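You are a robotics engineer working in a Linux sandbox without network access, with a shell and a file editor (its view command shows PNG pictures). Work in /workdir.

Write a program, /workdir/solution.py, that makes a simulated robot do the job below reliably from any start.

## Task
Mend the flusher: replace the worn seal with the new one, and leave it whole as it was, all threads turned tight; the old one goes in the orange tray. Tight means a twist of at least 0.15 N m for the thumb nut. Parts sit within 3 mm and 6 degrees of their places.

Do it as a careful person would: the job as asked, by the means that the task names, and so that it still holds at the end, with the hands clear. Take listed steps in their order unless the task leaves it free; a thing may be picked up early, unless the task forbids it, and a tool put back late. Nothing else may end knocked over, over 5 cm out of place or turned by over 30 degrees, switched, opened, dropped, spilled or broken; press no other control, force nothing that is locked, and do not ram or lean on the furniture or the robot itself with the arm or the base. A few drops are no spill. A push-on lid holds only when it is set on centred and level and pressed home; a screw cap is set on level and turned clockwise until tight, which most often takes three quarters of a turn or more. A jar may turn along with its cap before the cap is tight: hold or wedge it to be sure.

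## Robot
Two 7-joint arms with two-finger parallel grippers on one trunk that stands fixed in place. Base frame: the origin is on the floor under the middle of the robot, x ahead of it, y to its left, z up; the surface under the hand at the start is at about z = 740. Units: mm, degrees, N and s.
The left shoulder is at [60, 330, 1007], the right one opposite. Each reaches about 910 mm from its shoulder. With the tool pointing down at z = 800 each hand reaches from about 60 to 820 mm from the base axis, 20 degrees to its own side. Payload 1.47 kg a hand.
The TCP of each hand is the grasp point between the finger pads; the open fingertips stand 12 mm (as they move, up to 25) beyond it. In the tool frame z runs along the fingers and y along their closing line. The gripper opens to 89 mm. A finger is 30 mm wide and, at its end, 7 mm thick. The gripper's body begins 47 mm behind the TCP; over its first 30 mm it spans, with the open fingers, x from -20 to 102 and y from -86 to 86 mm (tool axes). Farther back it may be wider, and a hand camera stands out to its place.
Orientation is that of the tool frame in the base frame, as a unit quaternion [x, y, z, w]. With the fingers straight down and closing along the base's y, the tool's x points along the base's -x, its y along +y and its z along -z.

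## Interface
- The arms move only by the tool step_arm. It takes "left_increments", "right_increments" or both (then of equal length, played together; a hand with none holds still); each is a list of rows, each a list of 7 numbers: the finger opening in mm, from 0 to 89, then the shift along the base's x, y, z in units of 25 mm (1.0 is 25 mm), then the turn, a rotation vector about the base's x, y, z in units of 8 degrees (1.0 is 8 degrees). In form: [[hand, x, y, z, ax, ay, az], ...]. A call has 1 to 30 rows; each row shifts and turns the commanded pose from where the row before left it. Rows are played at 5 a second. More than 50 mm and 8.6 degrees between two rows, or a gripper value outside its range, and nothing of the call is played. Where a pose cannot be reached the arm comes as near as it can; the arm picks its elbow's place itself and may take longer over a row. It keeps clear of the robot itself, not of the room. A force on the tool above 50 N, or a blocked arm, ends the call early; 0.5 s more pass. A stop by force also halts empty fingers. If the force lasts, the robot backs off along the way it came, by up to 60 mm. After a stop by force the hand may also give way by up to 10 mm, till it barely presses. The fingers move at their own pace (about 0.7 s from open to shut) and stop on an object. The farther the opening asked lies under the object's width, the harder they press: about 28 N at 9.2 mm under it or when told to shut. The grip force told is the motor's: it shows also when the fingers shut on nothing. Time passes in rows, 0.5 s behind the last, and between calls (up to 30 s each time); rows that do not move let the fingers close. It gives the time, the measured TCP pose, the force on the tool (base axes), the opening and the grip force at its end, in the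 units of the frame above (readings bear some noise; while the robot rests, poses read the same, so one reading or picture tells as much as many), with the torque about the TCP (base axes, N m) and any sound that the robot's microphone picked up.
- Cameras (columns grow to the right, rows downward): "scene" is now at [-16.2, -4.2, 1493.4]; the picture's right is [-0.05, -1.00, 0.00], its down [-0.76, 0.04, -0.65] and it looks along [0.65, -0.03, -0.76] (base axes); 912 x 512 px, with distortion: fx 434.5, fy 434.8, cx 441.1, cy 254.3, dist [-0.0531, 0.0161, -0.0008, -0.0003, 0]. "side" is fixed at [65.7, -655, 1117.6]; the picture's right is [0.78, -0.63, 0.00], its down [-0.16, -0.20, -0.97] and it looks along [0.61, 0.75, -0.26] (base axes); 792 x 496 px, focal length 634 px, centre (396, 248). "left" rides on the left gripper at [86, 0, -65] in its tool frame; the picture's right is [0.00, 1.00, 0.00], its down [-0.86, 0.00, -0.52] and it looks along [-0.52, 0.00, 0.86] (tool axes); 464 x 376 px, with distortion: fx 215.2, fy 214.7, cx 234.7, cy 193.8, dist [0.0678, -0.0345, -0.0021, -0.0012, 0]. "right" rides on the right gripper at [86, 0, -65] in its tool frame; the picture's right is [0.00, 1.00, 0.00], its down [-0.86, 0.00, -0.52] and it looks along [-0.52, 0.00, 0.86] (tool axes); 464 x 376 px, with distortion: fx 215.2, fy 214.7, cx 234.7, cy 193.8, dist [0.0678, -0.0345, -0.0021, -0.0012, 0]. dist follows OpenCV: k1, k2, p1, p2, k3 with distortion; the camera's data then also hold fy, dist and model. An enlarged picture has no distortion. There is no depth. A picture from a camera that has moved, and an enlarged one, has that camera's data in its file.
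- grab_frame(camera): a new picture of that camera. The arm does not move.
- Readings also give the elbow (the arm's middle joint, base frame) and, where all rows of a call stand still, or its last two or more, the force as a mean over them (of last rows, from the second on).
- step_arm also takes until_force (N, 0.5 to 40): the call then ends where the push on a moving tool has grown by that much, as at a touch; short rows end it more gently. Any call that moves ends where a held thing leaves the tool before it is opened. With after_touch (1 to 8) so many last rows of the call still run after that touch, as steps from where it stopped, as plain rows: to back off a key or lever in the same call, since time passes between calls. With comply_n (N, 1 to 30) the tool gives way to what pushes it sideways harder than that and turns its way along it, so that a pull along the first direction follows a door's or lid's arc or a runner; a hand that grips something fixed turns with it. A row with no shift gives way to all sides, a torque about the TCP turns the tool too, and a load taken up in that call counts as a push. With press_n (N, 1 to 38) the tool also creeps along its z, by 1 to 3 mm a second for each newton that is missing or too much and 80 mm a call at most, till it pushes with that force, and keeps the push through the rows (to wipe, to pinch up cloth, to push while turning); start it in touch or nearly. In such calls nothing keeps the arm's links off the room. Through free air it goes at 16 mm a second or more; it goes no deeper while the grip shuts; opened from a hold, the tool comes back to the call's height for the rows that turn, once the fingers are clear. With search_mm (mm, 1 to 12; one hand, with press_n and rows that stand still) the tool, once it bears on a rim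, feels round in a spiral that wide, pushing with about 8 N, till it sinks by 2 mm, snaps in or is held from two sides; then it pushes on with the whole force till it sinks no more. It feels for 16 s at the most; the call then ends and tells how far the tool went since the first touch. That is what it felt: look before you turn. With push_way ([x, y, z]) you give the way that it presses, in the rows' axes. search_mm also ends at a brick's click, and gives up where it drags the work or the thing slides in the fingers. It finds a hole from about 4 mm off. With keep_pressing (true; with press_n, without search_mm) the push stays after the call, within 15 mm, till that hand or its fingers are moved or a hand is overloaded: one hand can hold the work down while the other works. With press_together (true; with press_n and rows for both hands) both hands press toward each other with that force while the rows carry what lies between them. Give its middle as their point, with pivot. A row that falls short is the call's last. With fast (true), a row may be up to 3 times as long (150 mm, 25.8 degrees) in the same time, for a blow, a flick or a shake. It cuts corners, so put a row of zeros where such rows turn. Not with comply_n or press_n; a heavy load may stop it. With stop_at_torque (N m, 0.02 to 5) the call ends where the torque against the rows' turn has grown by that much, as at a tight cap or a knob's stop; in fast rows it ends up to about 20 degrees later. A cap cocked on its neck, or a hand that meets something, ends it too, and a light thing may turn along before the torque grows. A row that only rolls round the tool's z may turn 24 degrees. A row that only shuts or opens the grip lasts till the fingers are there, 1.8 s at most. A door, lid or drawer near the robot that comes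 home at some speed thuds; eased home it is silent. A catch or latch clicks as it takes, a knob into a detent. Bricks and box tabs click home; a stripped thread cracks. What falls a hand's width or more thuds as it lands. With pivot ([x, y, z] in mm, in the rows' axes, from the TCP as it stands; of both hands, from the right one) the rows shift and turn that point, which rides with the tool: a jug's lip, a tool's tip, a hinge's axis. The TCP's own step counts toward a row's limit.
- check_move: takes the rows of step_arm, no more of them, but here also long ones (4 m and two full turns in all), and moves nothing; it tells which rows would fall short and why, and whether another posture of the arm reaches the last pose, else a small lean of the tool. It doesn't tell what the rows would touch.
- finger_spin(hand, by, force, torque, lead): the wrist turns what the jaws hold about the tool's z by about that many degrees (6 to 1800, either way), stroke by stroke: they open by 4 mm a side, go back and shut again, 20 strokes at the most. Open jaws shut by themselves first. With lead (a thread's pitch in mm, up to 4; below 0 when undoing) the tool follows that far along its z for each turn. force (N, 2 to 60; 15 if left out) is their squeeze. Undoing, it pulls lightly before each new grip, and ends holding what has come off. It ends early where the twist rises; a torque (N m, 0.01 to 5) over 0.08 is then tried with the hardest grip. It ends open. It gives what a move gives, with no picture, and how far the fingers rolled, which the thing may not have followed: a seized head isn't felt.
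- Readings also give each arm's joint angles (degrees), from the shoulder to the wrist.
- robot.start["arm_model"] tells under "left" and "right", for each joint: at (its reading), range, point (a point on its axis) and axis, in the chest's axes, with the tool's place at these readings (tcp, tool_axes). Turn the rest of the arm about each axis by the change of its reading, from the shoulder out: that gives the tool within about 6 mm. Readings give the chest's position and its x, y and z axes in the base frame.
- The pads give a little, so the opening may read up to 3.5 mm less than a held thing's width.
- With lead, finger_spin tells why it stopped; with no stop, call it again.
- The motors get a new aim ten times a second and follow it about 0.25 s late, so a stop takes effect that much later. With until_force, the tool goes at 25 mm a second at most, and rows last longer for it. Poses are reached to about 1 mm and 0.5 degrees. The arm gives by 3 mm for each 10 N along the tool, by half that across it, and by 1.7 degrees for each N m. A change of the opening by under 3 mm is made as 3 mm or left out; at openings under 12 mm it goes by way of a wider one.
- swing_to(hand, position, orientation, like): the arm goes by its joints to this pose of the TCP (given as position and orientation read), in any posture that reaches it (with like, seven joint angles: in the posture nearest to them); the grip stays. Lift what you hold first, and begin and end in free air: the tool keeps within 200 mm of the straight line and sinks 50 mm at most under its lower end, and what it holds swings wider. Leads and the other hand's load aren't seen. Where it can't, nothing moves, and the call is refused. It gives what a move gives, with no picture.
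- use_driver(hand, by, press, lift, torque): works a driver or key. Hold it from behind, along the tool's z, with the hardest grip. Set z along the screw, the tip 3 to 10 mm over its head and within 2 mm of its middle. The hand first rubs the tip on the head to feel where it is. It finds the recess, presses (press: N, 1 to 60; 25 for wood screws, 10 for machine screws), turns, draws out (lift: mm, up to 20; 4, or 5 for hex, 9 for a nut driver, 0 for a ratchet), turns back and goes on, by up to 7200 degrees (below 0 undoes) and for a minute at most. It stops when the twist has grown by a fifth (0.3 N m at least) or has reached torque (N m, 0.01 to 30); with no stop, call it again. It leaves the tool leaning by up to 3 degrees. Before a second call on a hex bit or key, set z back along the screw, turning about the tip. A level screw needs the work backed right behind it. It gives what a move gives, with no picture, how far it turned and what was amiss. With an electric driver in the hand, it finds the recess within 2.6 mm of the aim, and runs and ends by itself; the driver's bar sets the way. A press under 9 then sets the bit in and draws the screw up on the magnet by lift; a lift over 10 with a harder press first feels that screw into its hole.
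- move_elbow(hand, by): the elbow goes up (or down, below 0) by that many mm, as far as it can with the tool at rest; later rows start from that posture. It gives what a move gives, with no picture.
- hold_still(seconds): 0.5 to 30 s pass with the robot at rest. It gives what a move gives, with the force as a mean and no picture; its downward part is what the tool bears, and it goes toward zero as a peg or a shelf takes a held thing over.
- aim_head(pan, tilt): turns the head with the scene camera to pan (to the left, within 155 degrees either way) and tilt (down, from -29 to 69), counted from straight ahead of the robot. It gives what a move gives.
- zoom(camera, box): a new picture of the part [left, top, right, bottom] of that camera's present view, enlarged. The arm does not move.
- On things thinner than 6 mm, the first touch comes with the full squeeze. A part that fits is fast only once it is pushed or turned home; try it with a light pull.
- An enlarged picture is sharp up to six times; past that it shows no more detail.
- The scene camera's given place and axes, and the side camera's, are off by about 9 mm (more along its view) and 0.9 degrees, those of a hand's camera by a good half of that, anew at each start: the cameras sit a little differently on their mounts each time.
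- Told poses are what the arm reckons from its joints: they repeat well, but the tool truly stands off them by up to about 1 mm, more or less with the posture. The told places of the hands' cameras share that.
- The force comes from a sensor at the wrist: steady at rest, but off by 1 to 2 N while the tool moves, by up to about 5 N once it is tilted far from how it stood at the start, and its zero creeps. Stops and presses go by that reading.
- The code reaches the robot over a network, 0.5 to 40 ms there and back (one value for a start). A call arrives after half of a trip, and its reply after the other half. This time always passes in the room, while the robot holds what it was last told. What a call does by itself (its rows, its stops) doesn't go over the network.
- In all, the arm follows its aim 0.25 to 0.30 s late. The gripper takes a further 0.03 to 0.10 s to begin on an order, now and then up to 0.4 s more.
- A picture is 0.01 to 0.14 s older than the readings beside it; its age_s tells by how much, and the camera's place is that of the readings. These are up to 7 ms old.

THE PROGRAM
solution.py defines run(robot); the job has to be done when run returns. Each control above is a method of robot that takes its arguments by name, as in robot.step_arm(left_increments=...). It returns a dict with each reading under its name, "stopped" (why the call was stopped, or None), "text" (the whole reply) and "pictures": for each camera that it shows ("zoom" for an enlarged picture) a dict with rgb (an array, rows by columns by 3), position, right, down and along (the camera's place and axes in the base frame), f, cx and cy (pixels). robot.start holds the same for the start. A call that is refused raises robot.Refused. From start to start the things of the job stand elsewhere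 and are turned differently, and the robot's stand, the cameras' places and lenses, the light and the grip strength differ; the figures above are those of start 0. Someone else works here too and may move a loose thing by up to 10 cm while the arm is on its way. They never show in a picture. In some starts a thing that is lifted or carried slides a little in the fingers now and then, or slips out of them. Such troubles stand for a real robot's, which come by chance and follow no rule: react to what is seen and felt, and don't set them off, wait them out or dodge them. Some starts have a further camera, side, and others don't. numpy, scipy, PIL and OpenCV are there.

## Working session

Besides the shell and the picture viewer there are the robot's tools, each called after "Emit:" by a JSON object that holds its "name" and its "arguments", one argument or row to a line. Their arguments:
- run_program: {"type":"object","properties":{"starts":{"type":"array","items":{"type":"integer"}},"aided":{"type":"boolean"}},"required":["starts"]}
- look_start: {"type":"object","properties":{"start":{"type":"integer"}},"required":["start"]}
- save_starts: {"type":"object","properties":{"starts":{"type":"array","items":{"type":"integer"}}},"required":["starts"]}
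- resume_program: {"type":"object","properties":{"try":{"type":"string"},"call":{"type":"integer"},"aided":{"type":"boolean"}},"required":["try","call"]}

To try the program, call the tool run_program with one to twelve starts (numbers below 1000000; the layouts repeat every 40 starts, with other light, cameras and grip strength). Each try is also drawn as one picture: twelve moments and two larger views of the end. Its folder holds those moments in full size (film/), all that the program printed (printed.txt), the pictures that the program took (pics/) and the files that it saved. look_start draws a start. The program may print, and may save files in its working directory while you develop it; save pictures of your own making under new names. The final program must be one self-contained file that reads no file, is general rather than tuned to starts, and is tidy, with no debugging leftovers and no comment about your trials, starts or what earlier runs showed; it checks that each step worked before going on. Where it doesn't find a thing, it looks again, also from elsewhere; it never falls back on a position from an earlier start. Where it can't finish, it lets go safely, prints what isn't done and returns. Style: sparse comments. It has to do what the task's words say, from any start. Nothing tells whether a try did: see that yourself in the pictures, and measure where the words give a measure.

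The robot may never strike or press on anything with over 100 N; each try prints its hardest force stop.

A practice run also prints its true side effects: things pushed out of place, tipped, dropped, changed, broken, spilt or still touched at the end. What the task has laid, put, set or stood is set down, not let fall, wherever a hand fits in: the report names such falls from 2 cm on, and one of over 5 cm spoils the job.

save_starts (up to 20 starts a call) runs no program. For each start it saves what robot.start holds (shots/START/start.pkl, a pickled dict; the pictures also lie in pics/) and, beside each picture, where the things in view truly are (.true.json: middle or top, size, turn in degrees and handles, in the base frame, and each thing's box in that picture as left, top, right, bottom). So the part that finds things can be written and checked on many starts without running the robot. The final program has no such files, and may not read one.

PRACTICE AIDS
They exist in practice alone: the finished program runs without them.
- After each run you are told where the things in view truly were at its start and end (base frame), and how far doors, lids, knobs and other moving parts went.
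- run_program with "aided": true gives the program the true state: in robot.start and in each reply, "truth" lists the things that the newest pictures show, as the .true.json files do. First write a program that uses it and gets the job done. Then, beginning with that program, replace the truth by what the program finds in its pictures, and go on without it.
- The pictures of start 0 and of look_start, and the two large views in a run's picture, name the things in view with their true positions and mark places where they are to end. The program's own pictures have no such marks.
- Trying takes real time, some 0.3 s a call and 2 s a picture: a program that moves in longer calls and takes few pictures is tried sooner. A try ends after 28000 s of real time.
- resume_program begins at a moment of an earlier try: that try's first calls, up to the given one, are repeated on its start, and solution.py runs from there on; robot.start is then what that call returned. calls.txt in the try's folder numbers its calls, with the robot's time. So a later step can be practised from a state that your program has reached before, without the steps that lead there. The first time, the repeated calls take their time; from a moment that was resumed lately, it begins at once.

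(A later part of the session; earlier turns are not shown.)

Emit:
{"name": "run_program", "arguments": {
  "starts": [376,377,378,379,394,395,398,410,413,434,435,438],
  "aided": false
}}

```text
start 376: the program ran to its end; ended at 953 s after 437 calls; force stops 0; side effects: none; picture: runs/064_start376/film.png
truly, at the start (base frame, mm): valve seat middle [708.0, 109.0, 813.0], turned -106.0 degrees; new seal middle [695.0, 432.0, 757.0], turned -98.0 degrees; valve cage middle [708.0, 109.0, 816.0], turned -106.0 degrees; thumb nut middle [708.0, 109.0, 864.0], turned -106.0 degrees; rod cap middle [708.0, 109.0, 884.0], turned -106.0 degrees; worn seal middle [708.0, 109.0, 793.0], turned -106.0 degrees; orange tray top [750.0, -143.0, 744.0], turned -61.0 degrees; scrap tray middle [750.0, -143.0, 752.0], turned -61.0 degrees
truly, at the end (base frame, mm): valve seat middle [707.0, 110.0, 813.0], turned -106.0 degrees; new seal middle [707.0, 110.0, 793.0], turned -127.0 degrees; valve cage middle [707.0, 111.0, 816.0], turned -106.0 degrees; thumb nut middle [707.0, 110.0, 864.0], turned -108.0 degrees; rod cap middle [707.0, 110.0, 884.0], turned -106.0 degrees; worn seal middle [749.0, -142.0, 747.0], turned -121.0 degrees; orange tray top [750.0, -143.0, 744.0], turned -61.0 degrees
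The thumb nut is tight at 0.30 N m.

start 377: the program ran to its end; ended at 980 s after 474 calls; force stops 0; side effects: none; picture: runs/064_start377/film.png
truly, at the start (base frame, mm): valve seat middle [384.0, 101.0, 813.0], turned -138.0 degrees; new seal middle [619.0, 488.0, 757.0], turned -100.0 degrees; valve cage middle [384.0, 101.0, 816.0], turned -138.0 degrees; thumb nut middle [384.0, 101.0, 864.0], turned -138.0 degrees; rod cap middle [384.0, 101.0, 884.0], turned -138.0 degrees; worn seal middle [384.0, 101.0, 793.0], turned -138.0 degrees; orange tray top [704.0, -72.0, 744.0], turned -108.0 degrees
truly, at the end (base frame, mm): valve seat middle [383.0, 102.0, 813.0], turned -145.0 degrees; new seal middle [383.0, 102.0, 793.0], turned 69.0 degrees; valve cage middle [384.0, 102.0, 816.0], turned -146.0 degrees; thumb nut middle [383.0, 102.0, 864.0], turned -148.0 degrees; rod cap middle [383.0, 102.0, 884.0], turned -142.0 degrees; worn seal middle [704.0, -69.0, 747.0], turned -135.0 degrees; orange tray top [704.0, -73.0, 744.0], turned -108.0 degrees
Trying again: the new seal isn't in the hand.
The thumb nut is tight at 0.32 N m.

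start 378: the program ran to its end; ended at 941 s after 453 calls; force stops 0; side effects: none; picture: runs/064_start378/film.png
truly, at the start (base frame, mm): valve seat middle [501.0, 102.0, 813.0], turned -134.0 degrees; new seal middle [688.0, 492.0, 757.0], turned -99.0 degrees; valve cage middle [501.0, 102.0, 816.0], turned -134.0 degrees; thumb nut middle [501.0, 102.0, 864.0], turned -134.0 degrees; rod cap middle [501.0, 102.0, 884.0], turned -134.0 degrees; worn seal middle [501.0, 102.0, 793.0], turned -134.0 degrees; orange tray top [693.0, -163.0, 744.0], turned -62.0 degrees; spares tray middle [688.0, 492.0, 749.0], turned -99.0 degrees
truly, at the end (base frame, mm): valve seat middle [501.0, 102.0, 813.0], turned -135.0 degrees; new seal middle [501.0, 102.0, 793.0], turned -140.0 degrees; valve cage middle [502.0, 102.0, 816.0], turned -132.0 degrees; thumb nut middle [501.0, 102.0, 864.0], turned -171.0 degrees; rod cap middle [501.0, 102.0, 884.0], turned -134.0 degrees; worn seal middle [694.0, -159.0, 747.0], turned -145.0 degrees; orange tray top [693.0, -163.0, 744.0], turned -62.0 degrees
The thumb nut is tight at 0.32 N m.

start 379: the program ran to its end; ended at 954 s after 461 calls; force stops 0; side effects: none; picture: runs/064_start379/film.png
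truly, at the start (base frame, mm): valve seat middle [525.0, 265.0, 813.0], turned -138.0 degrees; new seal middle [644.0, 464.0, 757.0], turned -98.0 degrees; valve cage middle [525.0, 265.0, 816.0], turned -138.0 degrees; thumb nut middle [525.0, 265.0, 864.0], turned -138.0 degrees; rod cap middle [525.0, 265.0, 884.0], turned -138.0 degrees; worn seal middle [525.0, 265.0, 793.0], turned -138.0 degrees; orange tray top [700.0, -169.0, 744.0], turned -73.0 degrees
truly, at the end (base frame, mm): valve seat middle [524.0, 265.0, 813.0], turned -141.0 degrees; new seal middle [524.0, 265.0, 793.0], turned -82.0 degrees; valve cage middle [525.0, 265.0, 816.0], turned -146.0 degrees; thumb nut middle [524.0, 265.0, 864.0], turned -149.0 degrees; rod cap middle [524.0, 265.0, 884.0], turned -140.0 degrees; worn seal middle [700.0, -166.0, 747.0], turned -168.0 degrees; orange tray top [700.0, -169.0, 744.0], turned -73.0 degrees
Trying again: the valve cage isn't in the hand.
The thumb nut is tight at 0.30 N m.

start 394: the program ran to its end; ended at 1052 s after 490 calls; force stops 0; side effects: none; picture: runs/064_start394/film.png
truly, at the start (base frame, mm): valve seat middle [662.0, -174.0, 813.0], turned 117.0 degrees; new seal middle [633.0, -403.0, 757.0], turned 84.0 degrees; valve cage middle [662.0, -174.0, 816.0], turned 117.0 degrees; thumb nut middle [662.0, -174.0, 864.0], turned 117.0 degrees; rod cap middle [662.0, -174.0, 884.0], turned 117.0 degrees; worn seal middle [662.0, -174.0, 793.0], turned 117.0 degrees; orange tray top [627.0, 151.0, 744.0], turned 116.0 degrees; flusher leaflet middle [422.0, -182.0, 873.0], turned 92.0 degrees; scrap tray middle [627.0, 151.0, 752.0], turned 116.0 degrees
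truly, at the end (base frame, mm): valve seat middle [662.0, -174.0, 813.0], turned 117.0 degrees; new seal middle [662.0, -175.0, 793.0], turned 105.0 degrees; valve cage middle [662.0, -174.0, 816.0], turned 116.0 degrees; thumb nut middle [662.0, -174.0, 864.0], turned 111.0 degrees; rod cap middle [662.0, -174.0, 884.0], turned 120.0 degrees; worn seal middle [629.0, 154.0, 747.0], turned 124.0 degrees; orange tray top [627.0, 151.0, 744.0], turned 116.0 degrees; flusher leaflet middle [422.0, -182.0, 873.0], turned 92.0 degrees
truly, parts that move: green mailer right outer wall turns from 90 (shut) to 0 (open) degrees: -0 at the start, -0 to -0 on the way, -0 at the end; green mailer right wall top turns from 90 (shut) to 0 (open) degrees: 0 at the start, 0 to 0 on the way, 0 at the end; green mailer right inner wall turns from 90 (shut) to 0 (open) degrees: 0 at the start, 0 to 0 on the way, 0 at the end
The thumb nut is tight at 0.30 N m.

start 395: the program ran to its end; ended at 1034 s after 488 calls; force stops 0; side effects: none; picture: runs/064_start395/film.png
truly, at the start (base frame, mm): valve seat middle [665.0, -158.0, 813.0], turned 113.0 degrees; new seal middle [619.0, -388.0, 757.0], turned 74.0 degrees; valve cage middle [665.0, -158.0, 816.0], turned 113.0 degrees; thumb nut middle [665.0, -158.0, 864.0], turned 113.0 degrees; rod cap middle [665.0, -158.0, 884.0], turned 113.0 degrees; worn seal middle [665.0, -158.0, 793.0], turned 113.0 degrees; orange tray top [600.0, 199.0, 744.0], turned 77.0 degrees; flusher leaflet middle [420.0, -156.0, 873.0], turned 92.0 degrees
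truly, at the end (base frame, mm): valve seat middle [664.0, -158.0, 813.0], turned 113.0 degrees; new seal middle [664.0, -158.0, 793.0], turned 70.0 degrees; valve cage middle [665.0, -158.0, 816.0], turned 114.0 degrees; thumb nut middle [664.0, -158.0, 864.0], turned 109.0 degrees; rod cap middle [664.0, -158.0, 884.0], turned 115.0 degrees; worn seal middle [601.0, 203.0, 747.0], turned 158.0 degrees; orange tray top [600.0, 199.0, 744.0], turned 77.0 degrees; flusher leaflet middle [420.0, -156.0, 873.0], turned 92.0 degrees
The thumb nut is tight at 0.34 N m.

start 398: the program ran to its end; ended at 1007 s after 472 calls; force stops 0; side effects: none; picture: runs/064_start398/film.png
truly, at the start (base frame, mm): valve seat middle [709.0, -134.0, 813.0], turned 49.0 degrees; new seal middle [628.0, -584.0, 757.0], turned 102.0 degrees; valve cage middle [709.0, -134.0, 816.0], turned 49.0 degrees; thumb nut middle [709.0, -134.0, 864.0], turned 49.0 degrees; rod cap middle [709.0, -134.0, 884.0], turned 49.0 degrees; worn seal middle [709.0, -134.0, 793.0], turned 49.0 degrees; orange tray top [702.0, 121.0, 744.0], turned 74.0 degrees; flusher leaflet middle [435.0, -219.0, 873.0], turned 88.0 degrees
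truly, at the end (base frame, mm): valve seat middle [708.0, -133.0, 813.0], turned 47.0 degrees; new seal middle [708.0, -133.0, 793.0], turned 140.0 degrees; lift tube middle [709.0, -133.0, 823.0], turned 48.0 degrees; valve cage middle [709.0, -133.0, 816.0], turned -132.0 degrees; thumb nut middle [708.0, -133.0, 864.0], turned 41.0 degrees; rod cap middle [708.0, -133.0, 884.0], turned 51.0 degrees; worn seal middle [704.0, 124.0, 747.0], turned 26.0 degrees; orange tray top [702.0, 121.0, 744.0], turned 74.0 degrees; flusher leaflet middle [435.0, -219.0, 873.0], turned 88.0 degrees
Trying again: the valve cage isn't in the hand.
The thumb nut is tight at 0.33 N m.

start 410: the program ran to its end; ended at 1047 s after 510 calls; force stops 0; side effects: none; picture: runs/064_start410/film.png
truly, at the start (base frame, mm): valve seat middle [699.0, -96.0, 813.0], turned 108.0 degrees; new seal middle [742.0, -518.0, 757.0], turned 88.0 degrees; valve cage middle [699.0, -96.0, 816.0], turned 108.0 degrees; thumb nut middle [699.0, -96.0, 864.0], turned 108.0 degrees; rod cap middle [699.0, -96.0, 884.0], turned 108.0 degrees; worn seal middle [699.0, -96.0, 793.0], turned 108.0 degrees; orange tray top [686.0, 121.0, 744.0], turned 100.0 degrees; flusher leaflet middle [443.0, -158.0, 873.0], turned 93.0 degrees
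truly, at the end (base frame, mm): valve seat middle [699.0, -96.0, 813.0], turned 108.0 degrees; new seal middle [700.0, -96.0, 793.0], turned -168.0 degrees; valve cage middle [699.0, -96.0, 816.0], turned 101.0 degrees; thumb nut middle [699.0, -96.0, 864.0], turned 109.0 degrees; rod cap middle [699.0, -96.0, 884.0], turned 97.0 degrees; worn seal middle [688.0, 125.0, 747.0], turned 124.0 degrees; orange tray top [687.0, 121.0, 744.0], turned 100.0 degrees; flusher leaflet middle [443.0, -158.0, 873.0], turned 93.0 degrees
Trying again: the new seal isn't in the hand.
The thumb nut is tight at 0.31 N m.

start 413: the program ran to its end; ended at 1018 s after 484 calls; force stops 0; side effects: none; picture: runs/064_start413/film.png
truly, at the start (base frame, mm): valve seat middle [656.0, -115.0, 813.0], turned 146.0 degrees; new seal middle [699.0, -523.0, 757.0], turned 97.0 degrees; valve cage middle [656.0, -115.0, 816.0], turned 146.0 degrees; thumb nut middle [656.0, -115.0, 864.0], turned 146.0 degrees; rod cap middle [656.0, -115.0, 884.0], turned 146.0 degrees; worn seal middle [656.0, -115.0, 793.0], turned 146.0 degrees; orange tray top [653.0, 106.0, 744.0], turned 81.0 degrees; flusher leaflet middle [447.0, -141.0, 873.0], turned 89.0 degrees
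truly, at the end (base frame, mm): valve seat middle [656.0, -116.0, 813.0], turned 145.0 degrees; new seal middle [656.0, -116.0, 793.0], turned 178.0 degrees; valve cage middle [656.0, -116.0, 816.0], turned 142.0 degrees; thumb nut middle [656.0, -116.0, 864.0], turned 150.0 degrees; rod cap middle [656.0, -116.0, 884.0], turned 145.0 degrees; worn seal middle [656.0, 110.0, 747.0], turned 161.0 degrees; orange tray top [653.0, 106.0, 744.0], turned 81.0 degrees
Trying again: the lift tube isn't in the hand.
The thumb nut is tight at 0.32 N m.

start 434: the program ran to its end; ended at 1020 s after 489 calls; force stops 0; side effects: none; picture: runs/064_start434/film.png
truly, at the start (base frame, mm): valve seat middle [662.0, -174.0, 813.0], turned 117.0 degrees; new seal middle [633.0, -403.0, 757.0], turned 84.0 degrees; valve cage middle [662.0, -174.0, 816.0], turned 117.0 degrees; thumb nut middle [662.0, -174.0, 864.0], turned 117.0 degrees; rod cap middle [662.0, -174.0, 884.0], turned 117.0 degrees; worn seal middle [662.0, -174.0, 793.0], turned 117.0 degrees; orange tray top [627.0, 151.0, 744.0], turned 116.0 degrees; flusher leaflet middle [422.0, -182.0, 873.0], turned 92.0 degrees; spares tray middle [633.0, -403.0, 749.0], turned 84.0 degrees
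truly, at the end (base frame, mm): valve seat middle [662.0, -174.0, 813.0], turned 117.0 degrees; new seal middle [662.0, -174.0, 793.0], turned 106.0 degrees; valve cage middle [662.0, -174.0, 816.0], turned 116.0 degrees; thumb nut middle [662.0, -174.0, 864.0], turned 111.0 degrees; rod cap middle [662.0, -174.0, 884.0], turned 118.0 degrees; worn seal middle [628.0, 155.0, 747.0], turned 123.0 degrees; orange tray top [627.0, 152.0, 744.0], turned 116.0 degrees; flusher leaflet middle [422.0, -182.0, 873.0], turned 92.0 degrees
The thumb nut is tight at 0.34 N m.

start 435: the program ran to its end; ended at 1020 s after 485 calls; force stops 0; side effects: none; picture: runs/064_start435/film.png
truly, at the start (base frame, mm): valve seat middle [664.0, -158.0, 813.0], turned 113.0 degrees; new seal middle [619.0, -388.0, 757.0], turned 74.0 degrees; valve cage middle [664.0, -158.0, 816.0], turned 113.0 degrees; thumb nut middle [664.0, -158.0, 864.0], turned 113.0 degrees; rod cap middle [664.0, -158.0, 884.0], turned 113.0 degrees; worn seal middle [664.0, -158.0, 793.0], turned 113.0 degrees; orange tray top [600.0, 199.0, 744.0], turned 77.0 degrees; flusher leaflet middle [420.0, -157.0, 873.0], turned 92.0 degrees; scrap tray middle [600.0, 199.0, 752.0], turned 77.0 degrees
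truly, at the end (base frame, mm): valve seat middle [664.0, -158.0, 813.0], turned 113.0 degrees; new seal middle [665.0, -158.0, 793.0], turned 71.0 degrees; float middle [664.0, -158.0, 826.0], turned 113.0 degrees; valve cage middle [664.0, -157.0, 816.0], turned 113.0 degrees; thumb nut middle [664.0, -158.0, 864.0], turned 107.0 degrees; rod cap middle [664.0, -158.0, 884.0], turned 115.0 degrees; worn seal middle [601.0, 203.0, 747.0], turned 158.0 degrees; orange tray top [600.0, 199.0, 744.0], turned 77.0 degrees; flusher leaflet middle [420.0, -157.0, 873.0], turned 92.0 degrees
The thumb nut is tight at 0.32 N m.

start 438: the program ran to its end; ended at 1005 s after 487 calls; force stops 0; side effects: none; picture: runs/064_start438/film.png
truly, at the start (base frame, mm): valve seat middle [709.0, -134.0, 813.0], turned 49.0 degrees; new seal middle [628.0, -584.0, 757.0], turned 102.0 degrees; valve cage middle [709.0, -134.0, 816.0], turned 49.0 degrees; thumb nut middle [709.0, -134.0, 864.0], turned 49.0 degrees; rod cap middle [709.0, -134.0, 884.0], turned 49.0 degrees; worn seal middle [709.0, -134.0, 793.0], turned 49.0 degrees; orange tray top [702.0, 121.0, 744.0], turned 74.0 degrees; flusher leaflet middle [435.0, -219.0, 873.0], turned 88.0 degrees
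truly, at the end (base frame, mm): valve seat middle [709.0, -134.0, 813.0], turned 49.0 degrees; new seal middle [709.0, -134.0, 793.0], turned 142.0 degrees; valve cage middle [709.0, -133.0, 816.0], turned -161.0 degrees; thumb nut middle [709.0, -134.0, 864.0], turned 41.0 degrees; rod cap middle [709.0, -134.0, 884.0], turned 50.0 degrees; worn seal middle [702.0, 123.0, 747.0], turned 68.0 degrees; orange tray top [702.0, 121.0, 744.0], turned 74.0 degrees; flusher leaflet middle [435.0, -219.0, 873.0], turned 88.0 degrees
The thumb nut is tight at 0.31 N m.
```

```bash
cd /workdir; for s in 377 379 398 410 413 438; do echo "== $s"; cat runs/064_start$s/printed.txt | tail -8; done; ls runs/064_start438; ls dev | head -100; sed -n 1,60p dev/sheet.py
```

```text
== 377
Trying again: the new seal isn't in the hand.
The thumb nut is tight at 0.32 N m.
== 379
Trying again: the valve cage isn't in the hand.
The thumb nut is tight at 0.30 N m.
== 398
Trying again: the valve cage isn't in the hand.
The thumb nut is tight at 0.33 N m.
== 410
Trying again: the new seal isn't in the hand.
The thumb nut is tight at 0.31 N m.
== 413
Trying again: the lift tube isn't in the hand.
The thumb nut is tight at 0.32 N m.
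== 438
The thumb nut is tight at 0.31 N m.
calls.txt
film
film.png
pics
printed.txt
solution.py
__pycache__
bak10
bak8
bak9
build.py
cur.py
dbg.py
dry.py
dry2.py
dry_a.txt
dry_b.txt
dry_c.txt
dry_d.txt
dry_new.txt
e1.py
e2.py
e3.py
e4.py
e5.py
e6.py
e7.py
e8.py
e9.py
ed.py
ev_blur.py
ev_false.py
ev_hold.py
ev_leaf.py
ev_ring.py
ev_table.py
false.pkl
final_052.py
final_059.py
final_063.py
fitshapes.py
fk.py
hand.pkl
hull.py
layouts.pkl
layouts.py
leaf.pkl
lib.py
m0.png
m1.png
m302.png
m309.png
m311.png
m345.png
m354.png
m359.png
m366.png
m370.png
m371.png
mk_real.py
mont.py
off.py
p1_vision.py
p2_arm.py
p3_plan.py
p4_job.py
real.pkl
ring.pkl
scores.py
sheet.py
stat.sh
summ.py
t1.py
t10.py
t11.py
t12.py
t13.py
t14.py
t15.py
t16.py
t17.py
t18.py
t19.py
t2.py
t20.py
t21.py
t22.py
t23.py
t24.py
t25.py
t26.py
t27.py
t28.py
t3.py
t4.py
t5.py
t6.py
t7.py
t8.py
t9.py
und.py
v.png
vt.py
from PIL import Image,ImageDraw
import glob,sys
run,out=sys.argv[1:3]
fs=sorted(glob.glob(f'/workdir/runs/{run}/pics/*_zoom.png'))
W,H=150,122; n=12
im=Image.new('RGB',(W*n,H*((len(fs)+n-1)//n)))
for i,f in enumerate(fs):
    t=Image.open(f).resize((W,H)); ImageDraw.Draw(t).text((2,2),f.split('/')[-1][:3],fill=(255,0,255)); im.paste(t,(i%n*W,i//n*H))
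im.save(out)
```

View /workdir/runs/064_start438/film.png

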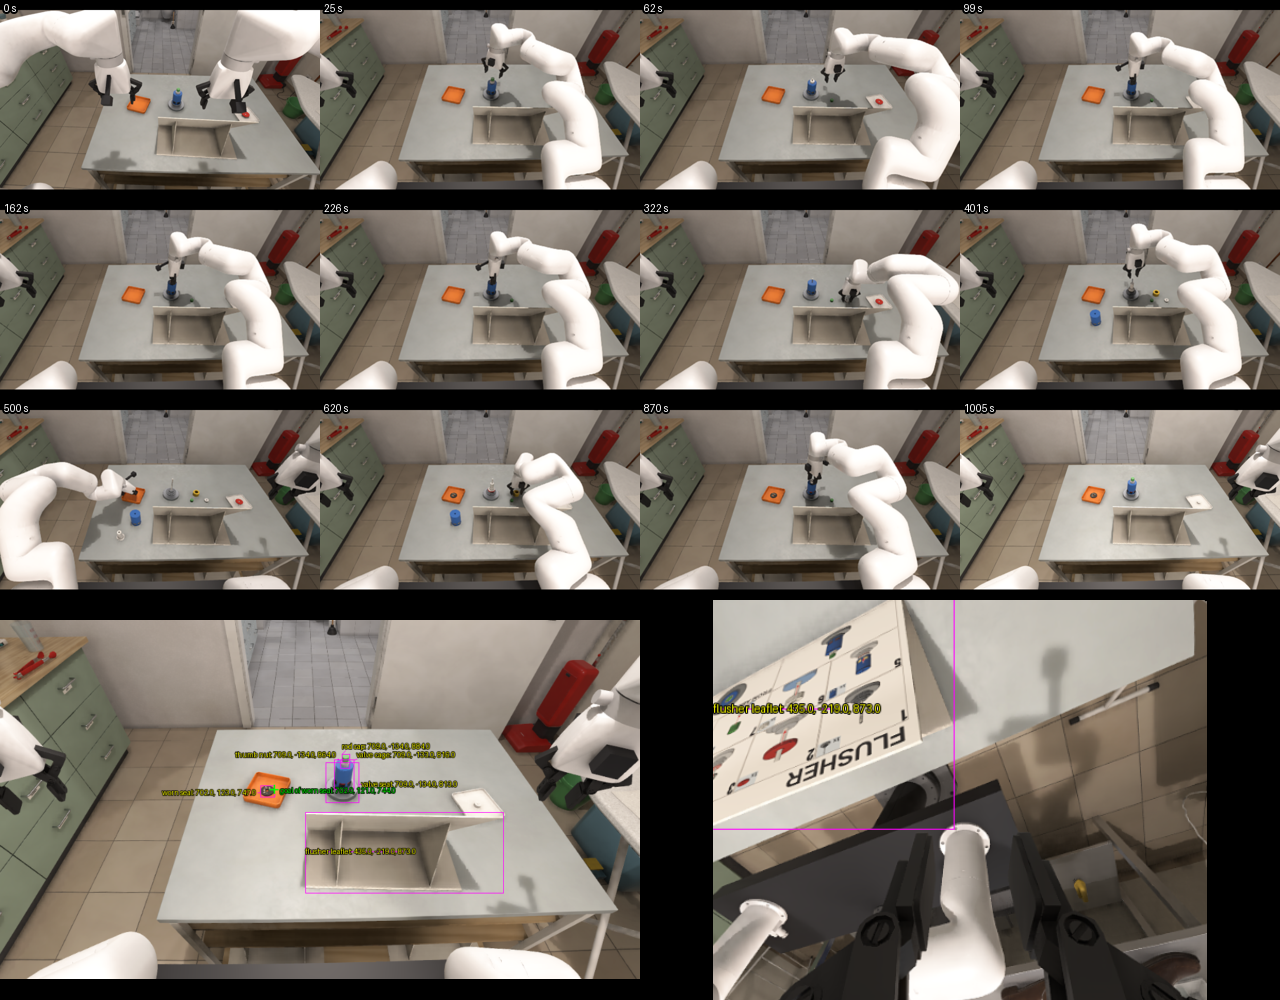

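```bash
cd /workdir/dev; python3 sheet.py 064_start438 m438.png; python3 sheet.py 064_start398 m398.png; grep -n -i "cage" /workdir/solution.py | head -60; cat /workdir/runs/064_start438/calls.txt | wc -l
```

```text
124:CAGE = Shape(Drum(29, 0, 83, 1.25, 4.8, 26))
935:        self.cage = Part("valve cage", CAGE, "blue", 35, 62, 12, entries=(100, 68))
938:        self.wanted = [self.new, self.tube, self.float, self.cage, self.nut, self.cap]
1276:            ledges = [TABLE + 18] + [TABLE + self.nut.home] * (self.cage in self.stack)
487
```

View /workdir/dev/m438.png

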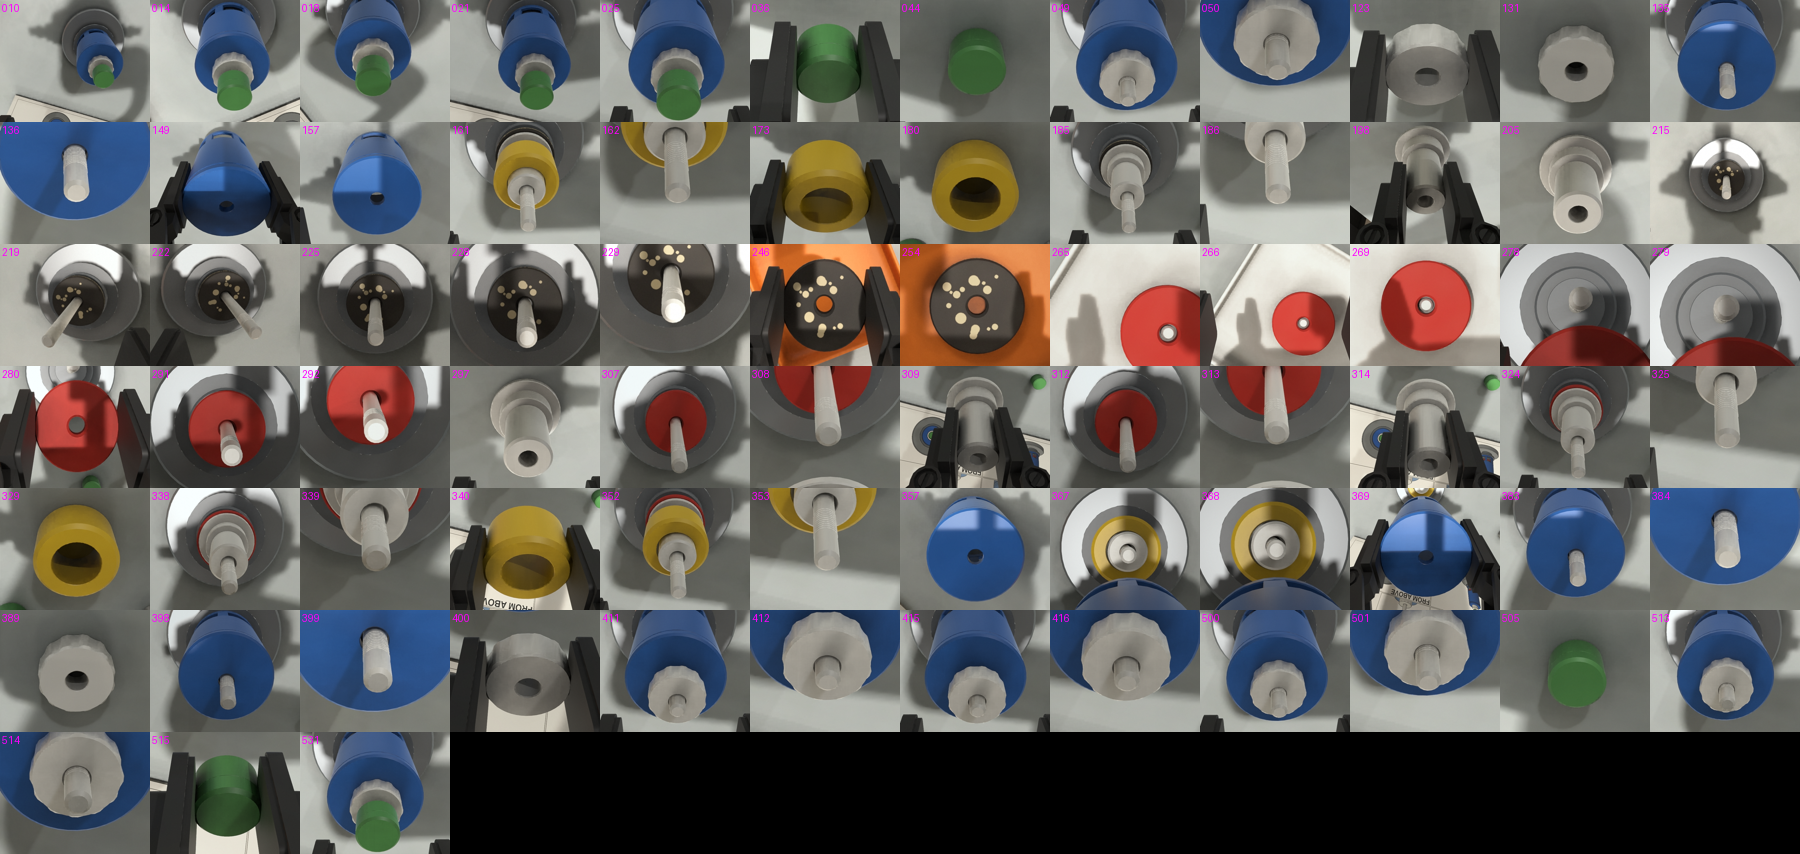

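```bash
cd /workdir/dev; wc -l p*.py; sed -n 1,420p p4_job.py
```

```text
  445 p1_vision.py
  232 p2_arm.py
  241 p3_plan.py
  845 p4_job.py
 1763 total
from p3_plan import *  #D
from dbg import log, err, Spy, keep, save_state, restore  #D


# ---------------------------------------------------------------- the job

SURE = 0.38
HOVER = 62.0
TRAY = Shape(Drum(92, 0, 25))
PITCH, THREAD, STROKE, TIGHT = 1.25, 8.0, 150.0, 0.15
HOPS = [r * np.array([np.cos(a), np.sin(a), 0]) for r, n in ((0, 1), (0.9, 5), (1.8, 8))
        for a in r + np.linspace(0, 2 * np.pi, n, endpoint=False)]


class Job:
    def __init__(self, robot):
        self.robot = robot
        self.arms = [Arm(robot, "left"), Arm(robot, "right")]
        self.worn = Part("worn seal", SEAL, "dark", 50, 3, 5.5, tilts=(34, 44), inset=-6)
        self.new = Part("new seal", SEAL, "red", 50, 3, 5.5, tilts=(34, 44), inset=-6)
        self.tube = Part("lift tube", TUBE, "white", 56, 38, 15)
        self.float = Part("float", FLOAT, "yellow", 72, 18, 10, entries=(110,), chamfer=14.0)
        self.cage = Part("valve cage", CAGE, "blue", 35, 62, 12, entries=(100, 68))
        self.nut = Part("thumb nut", NUT, "white", 118, 7, 4.5, tilts=(0,), inset=-7, chamfer=5.3)
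        self.cap = Part("rod cap", CAP, "green", 136, 10, 7)
        self.wanted = [self.new, self.tube, self.float, self.cage, self.nut, self.cap]
        self.stack = [self.worn, *self.wanted[1:]]
        self.parts = [self.worn, *self.wanted]
        self.flusher = self.tray = self.spares = self.arm = self.table = self.bounds = None
        self.leaflet = np.zeros((0, 3))
        self.bad_spots, self.false_finds = [], []

    def other(self, arm):
        return self.arms[arm is self.arms[0]]

    def built(self, but=None):
        return sum((p.shape.raised(p.rests) for p in self.stack if p is not but), SEAT)

    def in_order(self):
        return self.stack == self.wanted[:len(self.stack)]

    def loose(self):
        held = [arm.part for arm in self.arms]
        return [p for p in self.parts if p not in self.stack and p not in held]

    def discarded(self):
        return self.worn in self.loose() and self.worn.base is not None and apart(self.worn.base, self.tray) < 38

    def trays_at(self, place, reach):
        return [name for name, middle in (("tray", self.tray), ("spares", self.spares)) if apart(middle, place) < reach]

    def things(self, but=()):
        points = [self.leaflet] + [skin(p.shape, p.base, p.axis) for p in self.loose()
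                                   if p not in but and p.base is not None]
        if "flusher" not in but:
            points.append(skin(self.built(), self.flusher))
        for name, place in (("tray", self.tray), ("spares", self.spares)):
            if name not in but:
                points.append(skin(TRAY, at(place, TABLE), gap=12.0))
        return points

    def room(self, arm, but=(), opening=None, others_pose=None):
        balls = self.other(arm).balls(others_pose or self.aside(self.other(arm)), 89)
        ways = unit(grid(*[[-1, 0, 1]] * 3))
        # furniture may stand beside the table
        fence = grid(np.arange(150.0, 1000, 25), self.bounds[:, 1] + [-30, 30], TABLE + np.arange(0, 230, 25))
        points = self.things(but) + [fence, (balls[:, None, :3] + balls[:, None, 3:] * ways).reshape(-1, 3)]
        return Room(arm, points, opening, arm.part and arm.part not in but)

    # ------------------------------------------------------------ getting about

    def route(self, arm, goal):
        return self.room(arm, others_pose=self.other(arm).told).path(arm.aim, goal)

    def travel(self, arm, goal):
        """Through free air, and by feel wherever it goes down among the things on the table."""
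        self.give_way(self.other(arm))
        moves_on = apart(arm.aim.place, goal.place) > 100 or angle(arm.aim, goal) > 15
        if not arm.part and (arm.fell_short or (arm.twisted() and moves_on)):
            self.give_way(arm)
        path = self.route(arm, goal)
        if path is None:
            raise Trouble(f"the {arm.side} arm has no clear path")
        for pose in path:
            if pose.place[2] > min(arm.aim.place[2] - 15, TABLE + 130):
                arm.move(pose, 28.0 if arm.part else 42.0)
            elif not arm.feel(pose, 7):
                self.bad_spots.append(at(pose.place, TABLE)[None])
                arm.feel(raised(arm.aim, 30), 7)
                raise Trouble("something is in the hand's way")
            arm.lift_elbow()

    def aside(self, arm):
        place = arm.shoulder + [270, np.sign(arm.shoulder[1]) * 120, 125]
        return Pose(place, tool(arm.heading(place)))

    def give_way(self, arm):
        """To the side. An arm that is wound up gets as high by any way that its joints allow, and swings round."""
        goal = self.aside(arm)
        if np.linalg.norm(arm.aim.place - goal.place) > 20:
            high = at(arm.aim.place, goal.place[2])
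            ends = [goal] + [Pose(high, tool(heading, tilt)) for tilt in (25, 50, 75)
                             for heading in (heading_of(arm.aim), arm.heading(high))]
            path = next(filter(arm.can_follow, (self.route(arm, end) for end in ends)), None)
            if path is None:
                raise Trouble(f"the {arm.side} arm has no clear path")
            for pose in path:
                arm.move(pose)
        wound = arm.fell_short or np.abs(arm.joints - arm.easy_posture(goal)).max() > 60
        if not arm.part and (wound or apart(arm.aim.place, goal.place) > 20):
            arm.swing(goal)

    def withdraw(self, arm):
        """Straight up, till the fingers are above what stands close by."""
        points = np.vstack(self.things())
        close = points[np.linalg.norm((points - arm.aim.place)[:, :2], axis=1) < 50]
        rise = close[:, 2].max(initial=TABLE + 15) + 40 - arm.aim.place[2]
        if rise > 0 and not any(arm.feel(goal, 8) for goal in [raised(arm.aim, rise)] * 2):
            raise Trouble("the hand is caught")

    def vantage(self, arm, point, swing=0.0):
        """A free pose at the point or above it, from which the camera sees what lies below."""
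        room = self.room(arm)
        poses = (Pose(point + z * UP, tool(arm.heading(point), tilt) @ turn([0, 0, swing]))
                 for z in (0, 70, 140) for tilt in (0, 10, 20, 32))
        return next((pose for pose in poses if room.clearance(pose) > 8), None)

    # ------------------------------------------------------------ finding things

    def survey(self):
        """Finds the things of the job, the leaflet and the free table with the head's camera."""
        for arm in sorted(self.arms, key=lambda arm: -abs(arm.told.place[1])):
            goal = self.aside(arm)
            if arm.aim.place[2] < goal.place[2] - 10:
                arm.play(Pose(at(arm.aim.place, goal.place[2]), arm.aim.axes), 40.0)
            arm.swing(goal)
        flusher = seal = tray = board = table = None
        for pan, tilt in ((0, 48), (15, 42), (-15, 42), (30, 55), (-30, 55)):
            self.robot.aim_head(pan=pan, tilt=tilt)
            view = View(self.robot.grab_frame(camera="scene")["pictures"]["scene"])
            if flusher is None:
                flusher = next((at(p, TABLE) for p in patches(view, "blue", TABLE + 68, 4300) if self.untried(p)), None)
            if seal is None:
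                seal = next((p - 4 * UP for p in patches(view, "red", TABLE + 18, 1550)), None)
            if tray is None:
                trays = (tray_in(view, p, 30) for p in patches(view, "orange", TABLE + 15, 15000))
                tray = next((place for place, whole in trays if whole), None)
            if flusher is not None:
                board = board or leaflet_in(view, flusher)
                table = table or bare_table(view, flusher)
            if board and seal is not None and tray is not None:
                break
        for name, place in (("flusher", flusher), ("new seal", seal), ("orange tray", tray)):
            if place is None:
                raise Trouble(f"the {name} can't be found")
        self.note_places(flusher, seal, tray, table, board)

    def note_places(self, flusher, seal, tray, table, board):
        self.flusher, self.new.base, self.spares, self.tray, self.table = flusher, seal, seal, tray, table
        places, edge = table
        top = np.vstack([places[(edge > 0) & (places[:, 0] < 950)], around(np.array([flusher, seal, tray]), 170)])
        self.bounds = np.array([top.min(0) - 10, top.max(0) + 10])[:, :2]
        if board:
            share, y = grid(np.linspace(0, 1, 26), np.linspace(-225, 225, 36)).T
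            sheets = [np.column_stack([x + 152 * share, y, z * share]) for x, z in ((-8, 272), (45, 0))]
            self.leaflet = board[0] + np.vstack(sheets) @ turn(board[1] * UP).T
        self.arm = min(self.arms, key=lambda arm: max(apart(arm.shoulder, p) for p in (flusher, seal)))
        log("survey", self.arm.side, err("valve seat", self.flusher), err("new seal", self.new.base), err("orange tray", self.tray), board)  #D

    def on_table(self, place):
        return ((self.bounds[0] < place[:2]) & (place[:2] < self.bounds[1])).all()

    def untried(self, place):
        return sum(apart(place, p) < 20 for p in self.false_finds) < 2

    def calibrate(self, arm, shape, guess, axis=UP):
        """Works out how the camera sits on the hand from several views of one thing; gives that thing's place."""
        arm.grip(89)
        views, places = [], []
        for swing, height, radius in ((0, 80, 50), (50, 35, 16), (-50, 35, 16), (0, 35, 16), (25, 60, 16)):
            points = skin(shape, guess, axis)
            pose = self.vantage(arm, at(guess, points[:, 2].max() + height), swing)
            if pose is None or len(views) == 4:
                continue
            self.travel(arm, pose)
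            for reach in (radius, 130):
                view = arm.look(around(points[(points - guess) @ axis > shape.brim - 35], reach))
                fits = search(view, shape, guess, reach, 14, axis)
                log("cal", swing, reach, [(f.base - guess, round(f.score, 2)) for f in fits[:1]])  #D
                if fits and fits[0].score > SURE:
                    if apart(fits[0].base, guess) > 25:
                        views, places = [], []
                    views.append(view)
                    places.append(fits[0].base)
                    guess = at(fits[0].base, guess[2])
                    break
        if len(views) >= 3:
            rows = np.vstack([np.hstack([np.eye(3)[:, :2], -view.axes]) for view in views])
            solved = np.linalg.lstsq(rows, (np.array(places) - guess).ravel(), rcond=None)[0]
            mount = arm.mount + np.append(solved[2:], np.zeros(3))
            fit = refine(views, shape, guess + at(solved, 0), axis, mount=mount, loose=1.0,
                         reaches=(7, 6, 5, 4, 3, 2, 1.5, 1.5))
            log("mount", fit.mount, round(fit.score, 2), err("valve seat" if shape is not SEAL else "worn seal", fit.base))  #D
            if fit.score > SURE:
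                arm.mount, arm.calibrated = fit.mount, True
                return fit.base
        return guess if views else None

    def meet_flusher(self, arm):
        place = self.calibrate(arm, self.built(), self.flusher)
        if place is not None:
            if apart(place, self.flusher) < 50:
                # the head's camera is off by about as much for the leaflet
                self.leaflet = self.leaflet + at(place - self.flusher, 0)
            self.flusher = place
        elif self.arm.calibrated:
            self.seek_flusher()
        else:
            self.false_finds.append(self.flusher)
            self.give_way(arm)
            self.arm = None
            raise Trouble("the flusher isn't where it seemed to be")

    def overviews(self, near):
        """Spots on the table, the nearest first, each with a view from above it."""
        places, edge = self.table
        spots = [spot for spot in grid([300.0, 500.0, 700.0], span(600, 200), [TABLE])
                 if np.linalg.norm(places[edge > 0] - spot, axis=1).min() < 100]
        for spot in [at(near, TABLE), *sorted(spots, key=lambda spot: apart(spot, near))]:
            arm = min(self.arms, key=lambda a: max(apart(a.shoulder, spot), 720) + (a is not self.arm))
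            if not arm.part:
                arm.opening = 89.0
            pose = self.vantage(arm, spot + (ROD + (110 if arm.part else 50)) * UP)
            if pose is not None:
                self.travel(arm, pose)
                yield spot, arm.look(around(spot[None], 170))

    def flusher_in(self, view, near, radius):
        """The flusher's place; its last part may be anywhere on the rod."""
        shapes = [self.built()]
        for part in self.stack[-1:]:
            shapes.insert(0, self.built(part).amid(Shape(Drum(part.shape.radius, part.home, ROD + 20))))
        for part in [p for p in self.stack if p.shape.radius > 20][-1:]:
            shapes.append(part.shape.raised(part.rests).amid(self.built(part)))
        for shape in shapes:
            fits = search(view, shape, near, radius)
            log("  flusher", radius, [round(f.score, 2) for f in fits], fits and err("valve seat", fits[0].base))  #D
            if fits and fits[0].score > SURE + 0.06:
                return fits[0].base
        return None

    def sight_flusher(self, arm):
        """Measures the flusher's place from where the hand is; gives the view, or None if it had to be sought."""
        built = self.built()
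        frame = Shape(Drum(34, built.brim - 12, built.brim), Drum(8, built.brim, built.height))
        for radius in (4, 25):
            view = arm.look(around(skin(frame, self.flusher), radius))
            place = self.flusher_in(view, self.flusher, radius)
            if place is not None:
                self.flusher = place
                return view
        self.seek_flusher()
        return None

    def seek_flusher(self):
        for spot, view in self.overviews(self.flusher):
            place = self.flusher_in(view, spot, 150)
            if place is not None:
                self.flusher = place
                return
        raise Trouble("the flusher can't be found")

    def sight_rod(self, arm):
        """The parts have play on the rod, so the aim is taken from its tip."""
        tip = Shape(Drum(4, ROD - 12, ROD, 1.2))
        view = arm.look(around(skin(tip, self.flusher), 4))
        fits = search(view, tip.amid(self.built()), self.flusher, 2.0)
        log("  rod", *[(round(fit.score, 2), fit.base - self.flusher, err("valve seat", fit.base)) for fit in fits[:1]])  #D
        if fits and fits[0].score > SURE and apart(fits[0].base, self.flusher) < 2.5:
            self.flusher = fits[0].base

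    def on_rod(self, view, part):
        """Where the part shows on the rod, if it does."""
        keep("level", view, name=part.name, flusher=self.flusher, stack=[(p.name, p.rests) for p in self.stack])  #D
        shifts = grid(span(2, 0.7), span(2, 0.7), [0.0])
        starts = []
        for level in part.home + np.append(0, np.arange(1.6, ROD + 3 - part.home, 0.8)):
            shape = part.shape.amid(self.built(part).raised(-level))
            scores = sweep(view, shape, self.flusher + level * UP, UP, shifts, 0.7)
            starts.append((scores.max(), shape, self.flusher + level * UP + shifts[scores.argmax()]))
        home = refine([view], *starts[0][1:], give=(1, 1, 0.1))
        away = max((refine([view], *start[1:], give=(1, 1, 2)) for start in sorted(starts, key=lambda s: s[0])[-4:]),
                   key=lambda fit: fit.score)
        fit = home if home.score > away.score - 0.1 else away
        log("  level", part.name, round(home.score, 2), round(away.score, 2), away.base - self.flusher - part.home * UP, "home" if fit is home else "AWAY")  #D
        shape = part.shape.amid(self.built(part).raised(TABLE - fit.base[2]))
        return fit.base if fit.score > SURE and part.shows(view, shape, fit.base, UP) else None

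    def spot_part(self, view, part, near, radius, axes, floors):
        """Looks for the part at rest within radius of near; tells whether it is there, and notes how it lies."""
        others = [self.flusher] + [p.middle(p.base, p.axis) for p in self.loose()
                                   if p is not part and p.base is not None]
        wide = radius > 50
        best, least = 0.0, SURE + np.interp(radius, [8, 30, 150], [-0.08, 0, 0.07])
        for axis in axes:
            lying = abs(axis[2]) < 0.7
            for floor in floors[:1] if lying and wide else floors:
                start = part.resting(at(near, floor), axis)
                for fit in search(view, part.shape, start, radius, axis=axis, tip=5.0 * lying, keep=4 if wide else 2):
                    middle = part.middle(fit.base, fit.axis)
                    merit = fit.score * len(view.edges_of(part.shape, fit.base, fit.axis, 1.2)[0]) ** 0.3
                    if floor < FLOORS[-1] + 2 and bool(self.trays_at(middle, 70)) != (floor > TABLE + 2):
                        merit *= 0.8
                    if (merit > best and fit.score > least and all(apart(middle, p) > 14 for p in others)
                            and self.on_table(middle) and (not wide or self.untried(middle))
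                            and part.shows(view, part.shape, fit.base, fit.axis)
                            and view.worst_edges(part.shape, fit.base, fit.axis) > (0.3 if wide else 0.12)):
                        best, part.base, part.axis = merit, fit.base, fit.axis
                        score = fit.score  #D
        log("  spot", part.name, radius, len(axes), best and (round(score, 2), round(part.floor() - TABLE, 1), part.axis, err(part.name, part.middle(part.base, part.axis) - part.shape.height / 2 * UP, part)))  #D
        return best > 0

    def sight_part(self, arm, part, afresh=True):
        """Measures a loose part's place from where the hand is."""
        middle = part.middle(part.base, part.axis)
        axes = [part.axis, UP, *part.tumbles()] if part.strayed and afresh else [part.axis]
        floors = sorted({round(part.floor()), *FLOORS})
        for radius in (8, 30):
            view = arm.look(around(skin(part.shape, part.base, part.axis), radius))
            keep("part", view, name=part.name, base=part.base, axis=part.axis)  #D
            if self.spot_part(view, part, middle, radius, axes, floors):
                if part.strayed:
                    part.strayed = not part.tell_ends(view, axes[0]) or lean(part.axis) > 20
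                if part is self.new and part.floor() > TABLE + 10:
                    self.spares = part.base
                return
        self.false_finds.append(middle)
        part.lose(middle)
        raise Lost(f"the {part.name} isn't where it was")

    def sight_hold(self, arm):
        """Measures how the part sits in the fingers; tells whether it has slid."""
        part = arm.part
        view = arm.look(around(skin(part.shape, *arm.held()), 9))
        view.load = None
        (place, axes), (base, axis) = arm.told, arm.held()
        shape = SEAL.squeezed(axes, max(arm.width / part.width, 0.932)) if part.shape is SEAL else part.shape
        keep("hold", view, base=base, axis=axis, name=part.name)  #D
        still = refine([view], shape, base, axis, (1, 1, 0.1), 0.1, reaches=(5, 4, 3, 2, 1.5, 1.5))
        sideways = (still.base - base) @ axes[:, 1]
        shifts = grid(span(13, 0.7), [sideways], np.arange(-13, max(13, part.gripped), 0.7)) @ axes.T
        starts = []
        for tilt in span(30, 5):
            way = turn(tilt * axes[:, 1]) @ axis
            middle = base + part.level * (axis - way)
            scores = sweep(view, shape, middle, way, shifts, 0.7)
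            starts.append((scores.max(), middle + shifts[scores.argmax()], way))
        fits = [refine([view], shape, b, way, (3, 3, 3), 3.0) for _, b, way in sorted(starts, key=lambda s: s[0])[-4:]]
        merits = [fit.score * (1 if part.shows(view, part.shape, fit.base, fit.axis) else 0.6) for fit in fits]
        slid = fits[np.argmax(merits)]
        fit = slid if max(merits) > still.score + (0.22 if part.shape is SEAL else 0.12) else still
        log("  nocolour", part.name) if max(merits) < slid.score else None  #D
        log("  hold", part.name, round(still.score, 2), (still.base - base) @ axes, "|", round(slid.score, 2), (slid.base - base) @ axes, np.degrees((slid.axis - axis) @ axes), "SLID" if fit is slid else "", "true", err(part.name, fit.base, part))  #D
        part.checked = fit.score > SURE - 0.1
        if part.checked:
            arm.hold = Hold((fit.base - place) @ axes, fit.axis @ axes)
        return fit is slid

    def seek(self, part):
        """Looks for a part that has slipped or been moved: on the rod, close by, then all over the table."""
        near = part.last_seen
        if apart(near, self.flusher) < 45 and near[2] > TABLE + 30:
            part.rests, part.checked, part.fast = max(ROD + 12 - part.shape.height, part.home), False, False
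            self.stack.append(part)
            return
        for spot, view in self.overviews(near):
            keep("over", view, name=part.name, spot=spot)  #D
            ledges = [TABLE + 18] + [TABLE + self.nut.home] * (self.cage in self.stack)
            floors = [*FLOORS, *ledges * (apart(spot, self.flusher) < 150)]
            if any(self.spot_part(view, part, spot, 150, axes, floors) for axes in ([UP], part.tumbles())):
                return
        self.false_finds = []
        raise Trouble(f"the {part.name} can't be found")

    # ------------------------------------------------------------ at the flusher

    def over_flusher(self, arm, holds, part, rises, hover, back=0.0):
        """Brings the hand over the flusher and sights it; gives the view and the pose for the part at height 0."""
        for _ in range(5):
            before = self.flusher
            pose = self.room(arm, ["flusher"], part.width + 16).choose(holds, before, rises)[1]
            if pose is None:
                raise Trouble("the flusher is out of reach")
            if not arm.part:
                arm.opening = part.width + 16
            self.travel(arm, Pose(pose.place + hover * UP - back * unit(at(pose.axes[:, 0], 0)), pose.axes))
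            view = self.sight_flusher(arm)
            if view and apart(before, self.flusher) < 4:
                if self.cap not in self.stack:
                    self.sight_rod(arm)
                return view, Pose(pose.place + self.flusher - before, pose.axes)
        raise Trouble("the flusher doesn't hold still")

    def over_part(self, arm, part):
        """Opens the hand over the uppermost part on the rod and measures where that sits."""
        hover = self.built().height + 18 - part.level + part.bite
        view, pose = self.over_flusher(arm, part.holds(), part, (min(part.rests, ROD - 20), part.clear), hover)
        place = self.on_rod(view, part)
        if place is None:
            self.stack.remove(part)
            part.lose(self.flusher)
            raise Lost(f"the {part.name} isn't on the rod")
        level = place[2] - TABLE
        part.rests = part.home if level < part.home + 1.5 else level
        part.offset, part.checked = at(place - self.flusher, 0), True
        return pose

    def reach_down(self, arm, pose, part):
        arm.move(Pose(at(pose.place, arm.aim.place[2]), pose.axes), 20.0)
        if not arm.feel(pose, 6):
```

```bash
cd /workdir; ls start0/pics; ls pics | head -30; ls shots | head -50; ls runs | head -30
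```

```text
000_left.json
000_left.png
000_right.json
000_right.png
000_scene.json
000_scene.png
000_side.json
000_side.png
0
1
10
11
12
13
14
15
16
17
18
19
2
20
21
22
23
24
25
26
27
28
29
3
30
31
32
33
34
35
36
37
38
39
4
5
6
7
8
9
003_start0
004_start0
005_start0
006_start0
007_start0
008_start0
009_start0
009_start1
009_start4
010_start0
011_start1
011_start10
011_start11
011_start12
011_start2
011_start3
011_start4
011_start5
011_start6
011_start7
011_start8
011_start9
012_start1
012_start10
012_start13
012_start14
012_start3
012_start6
013_start0
013_start1
```

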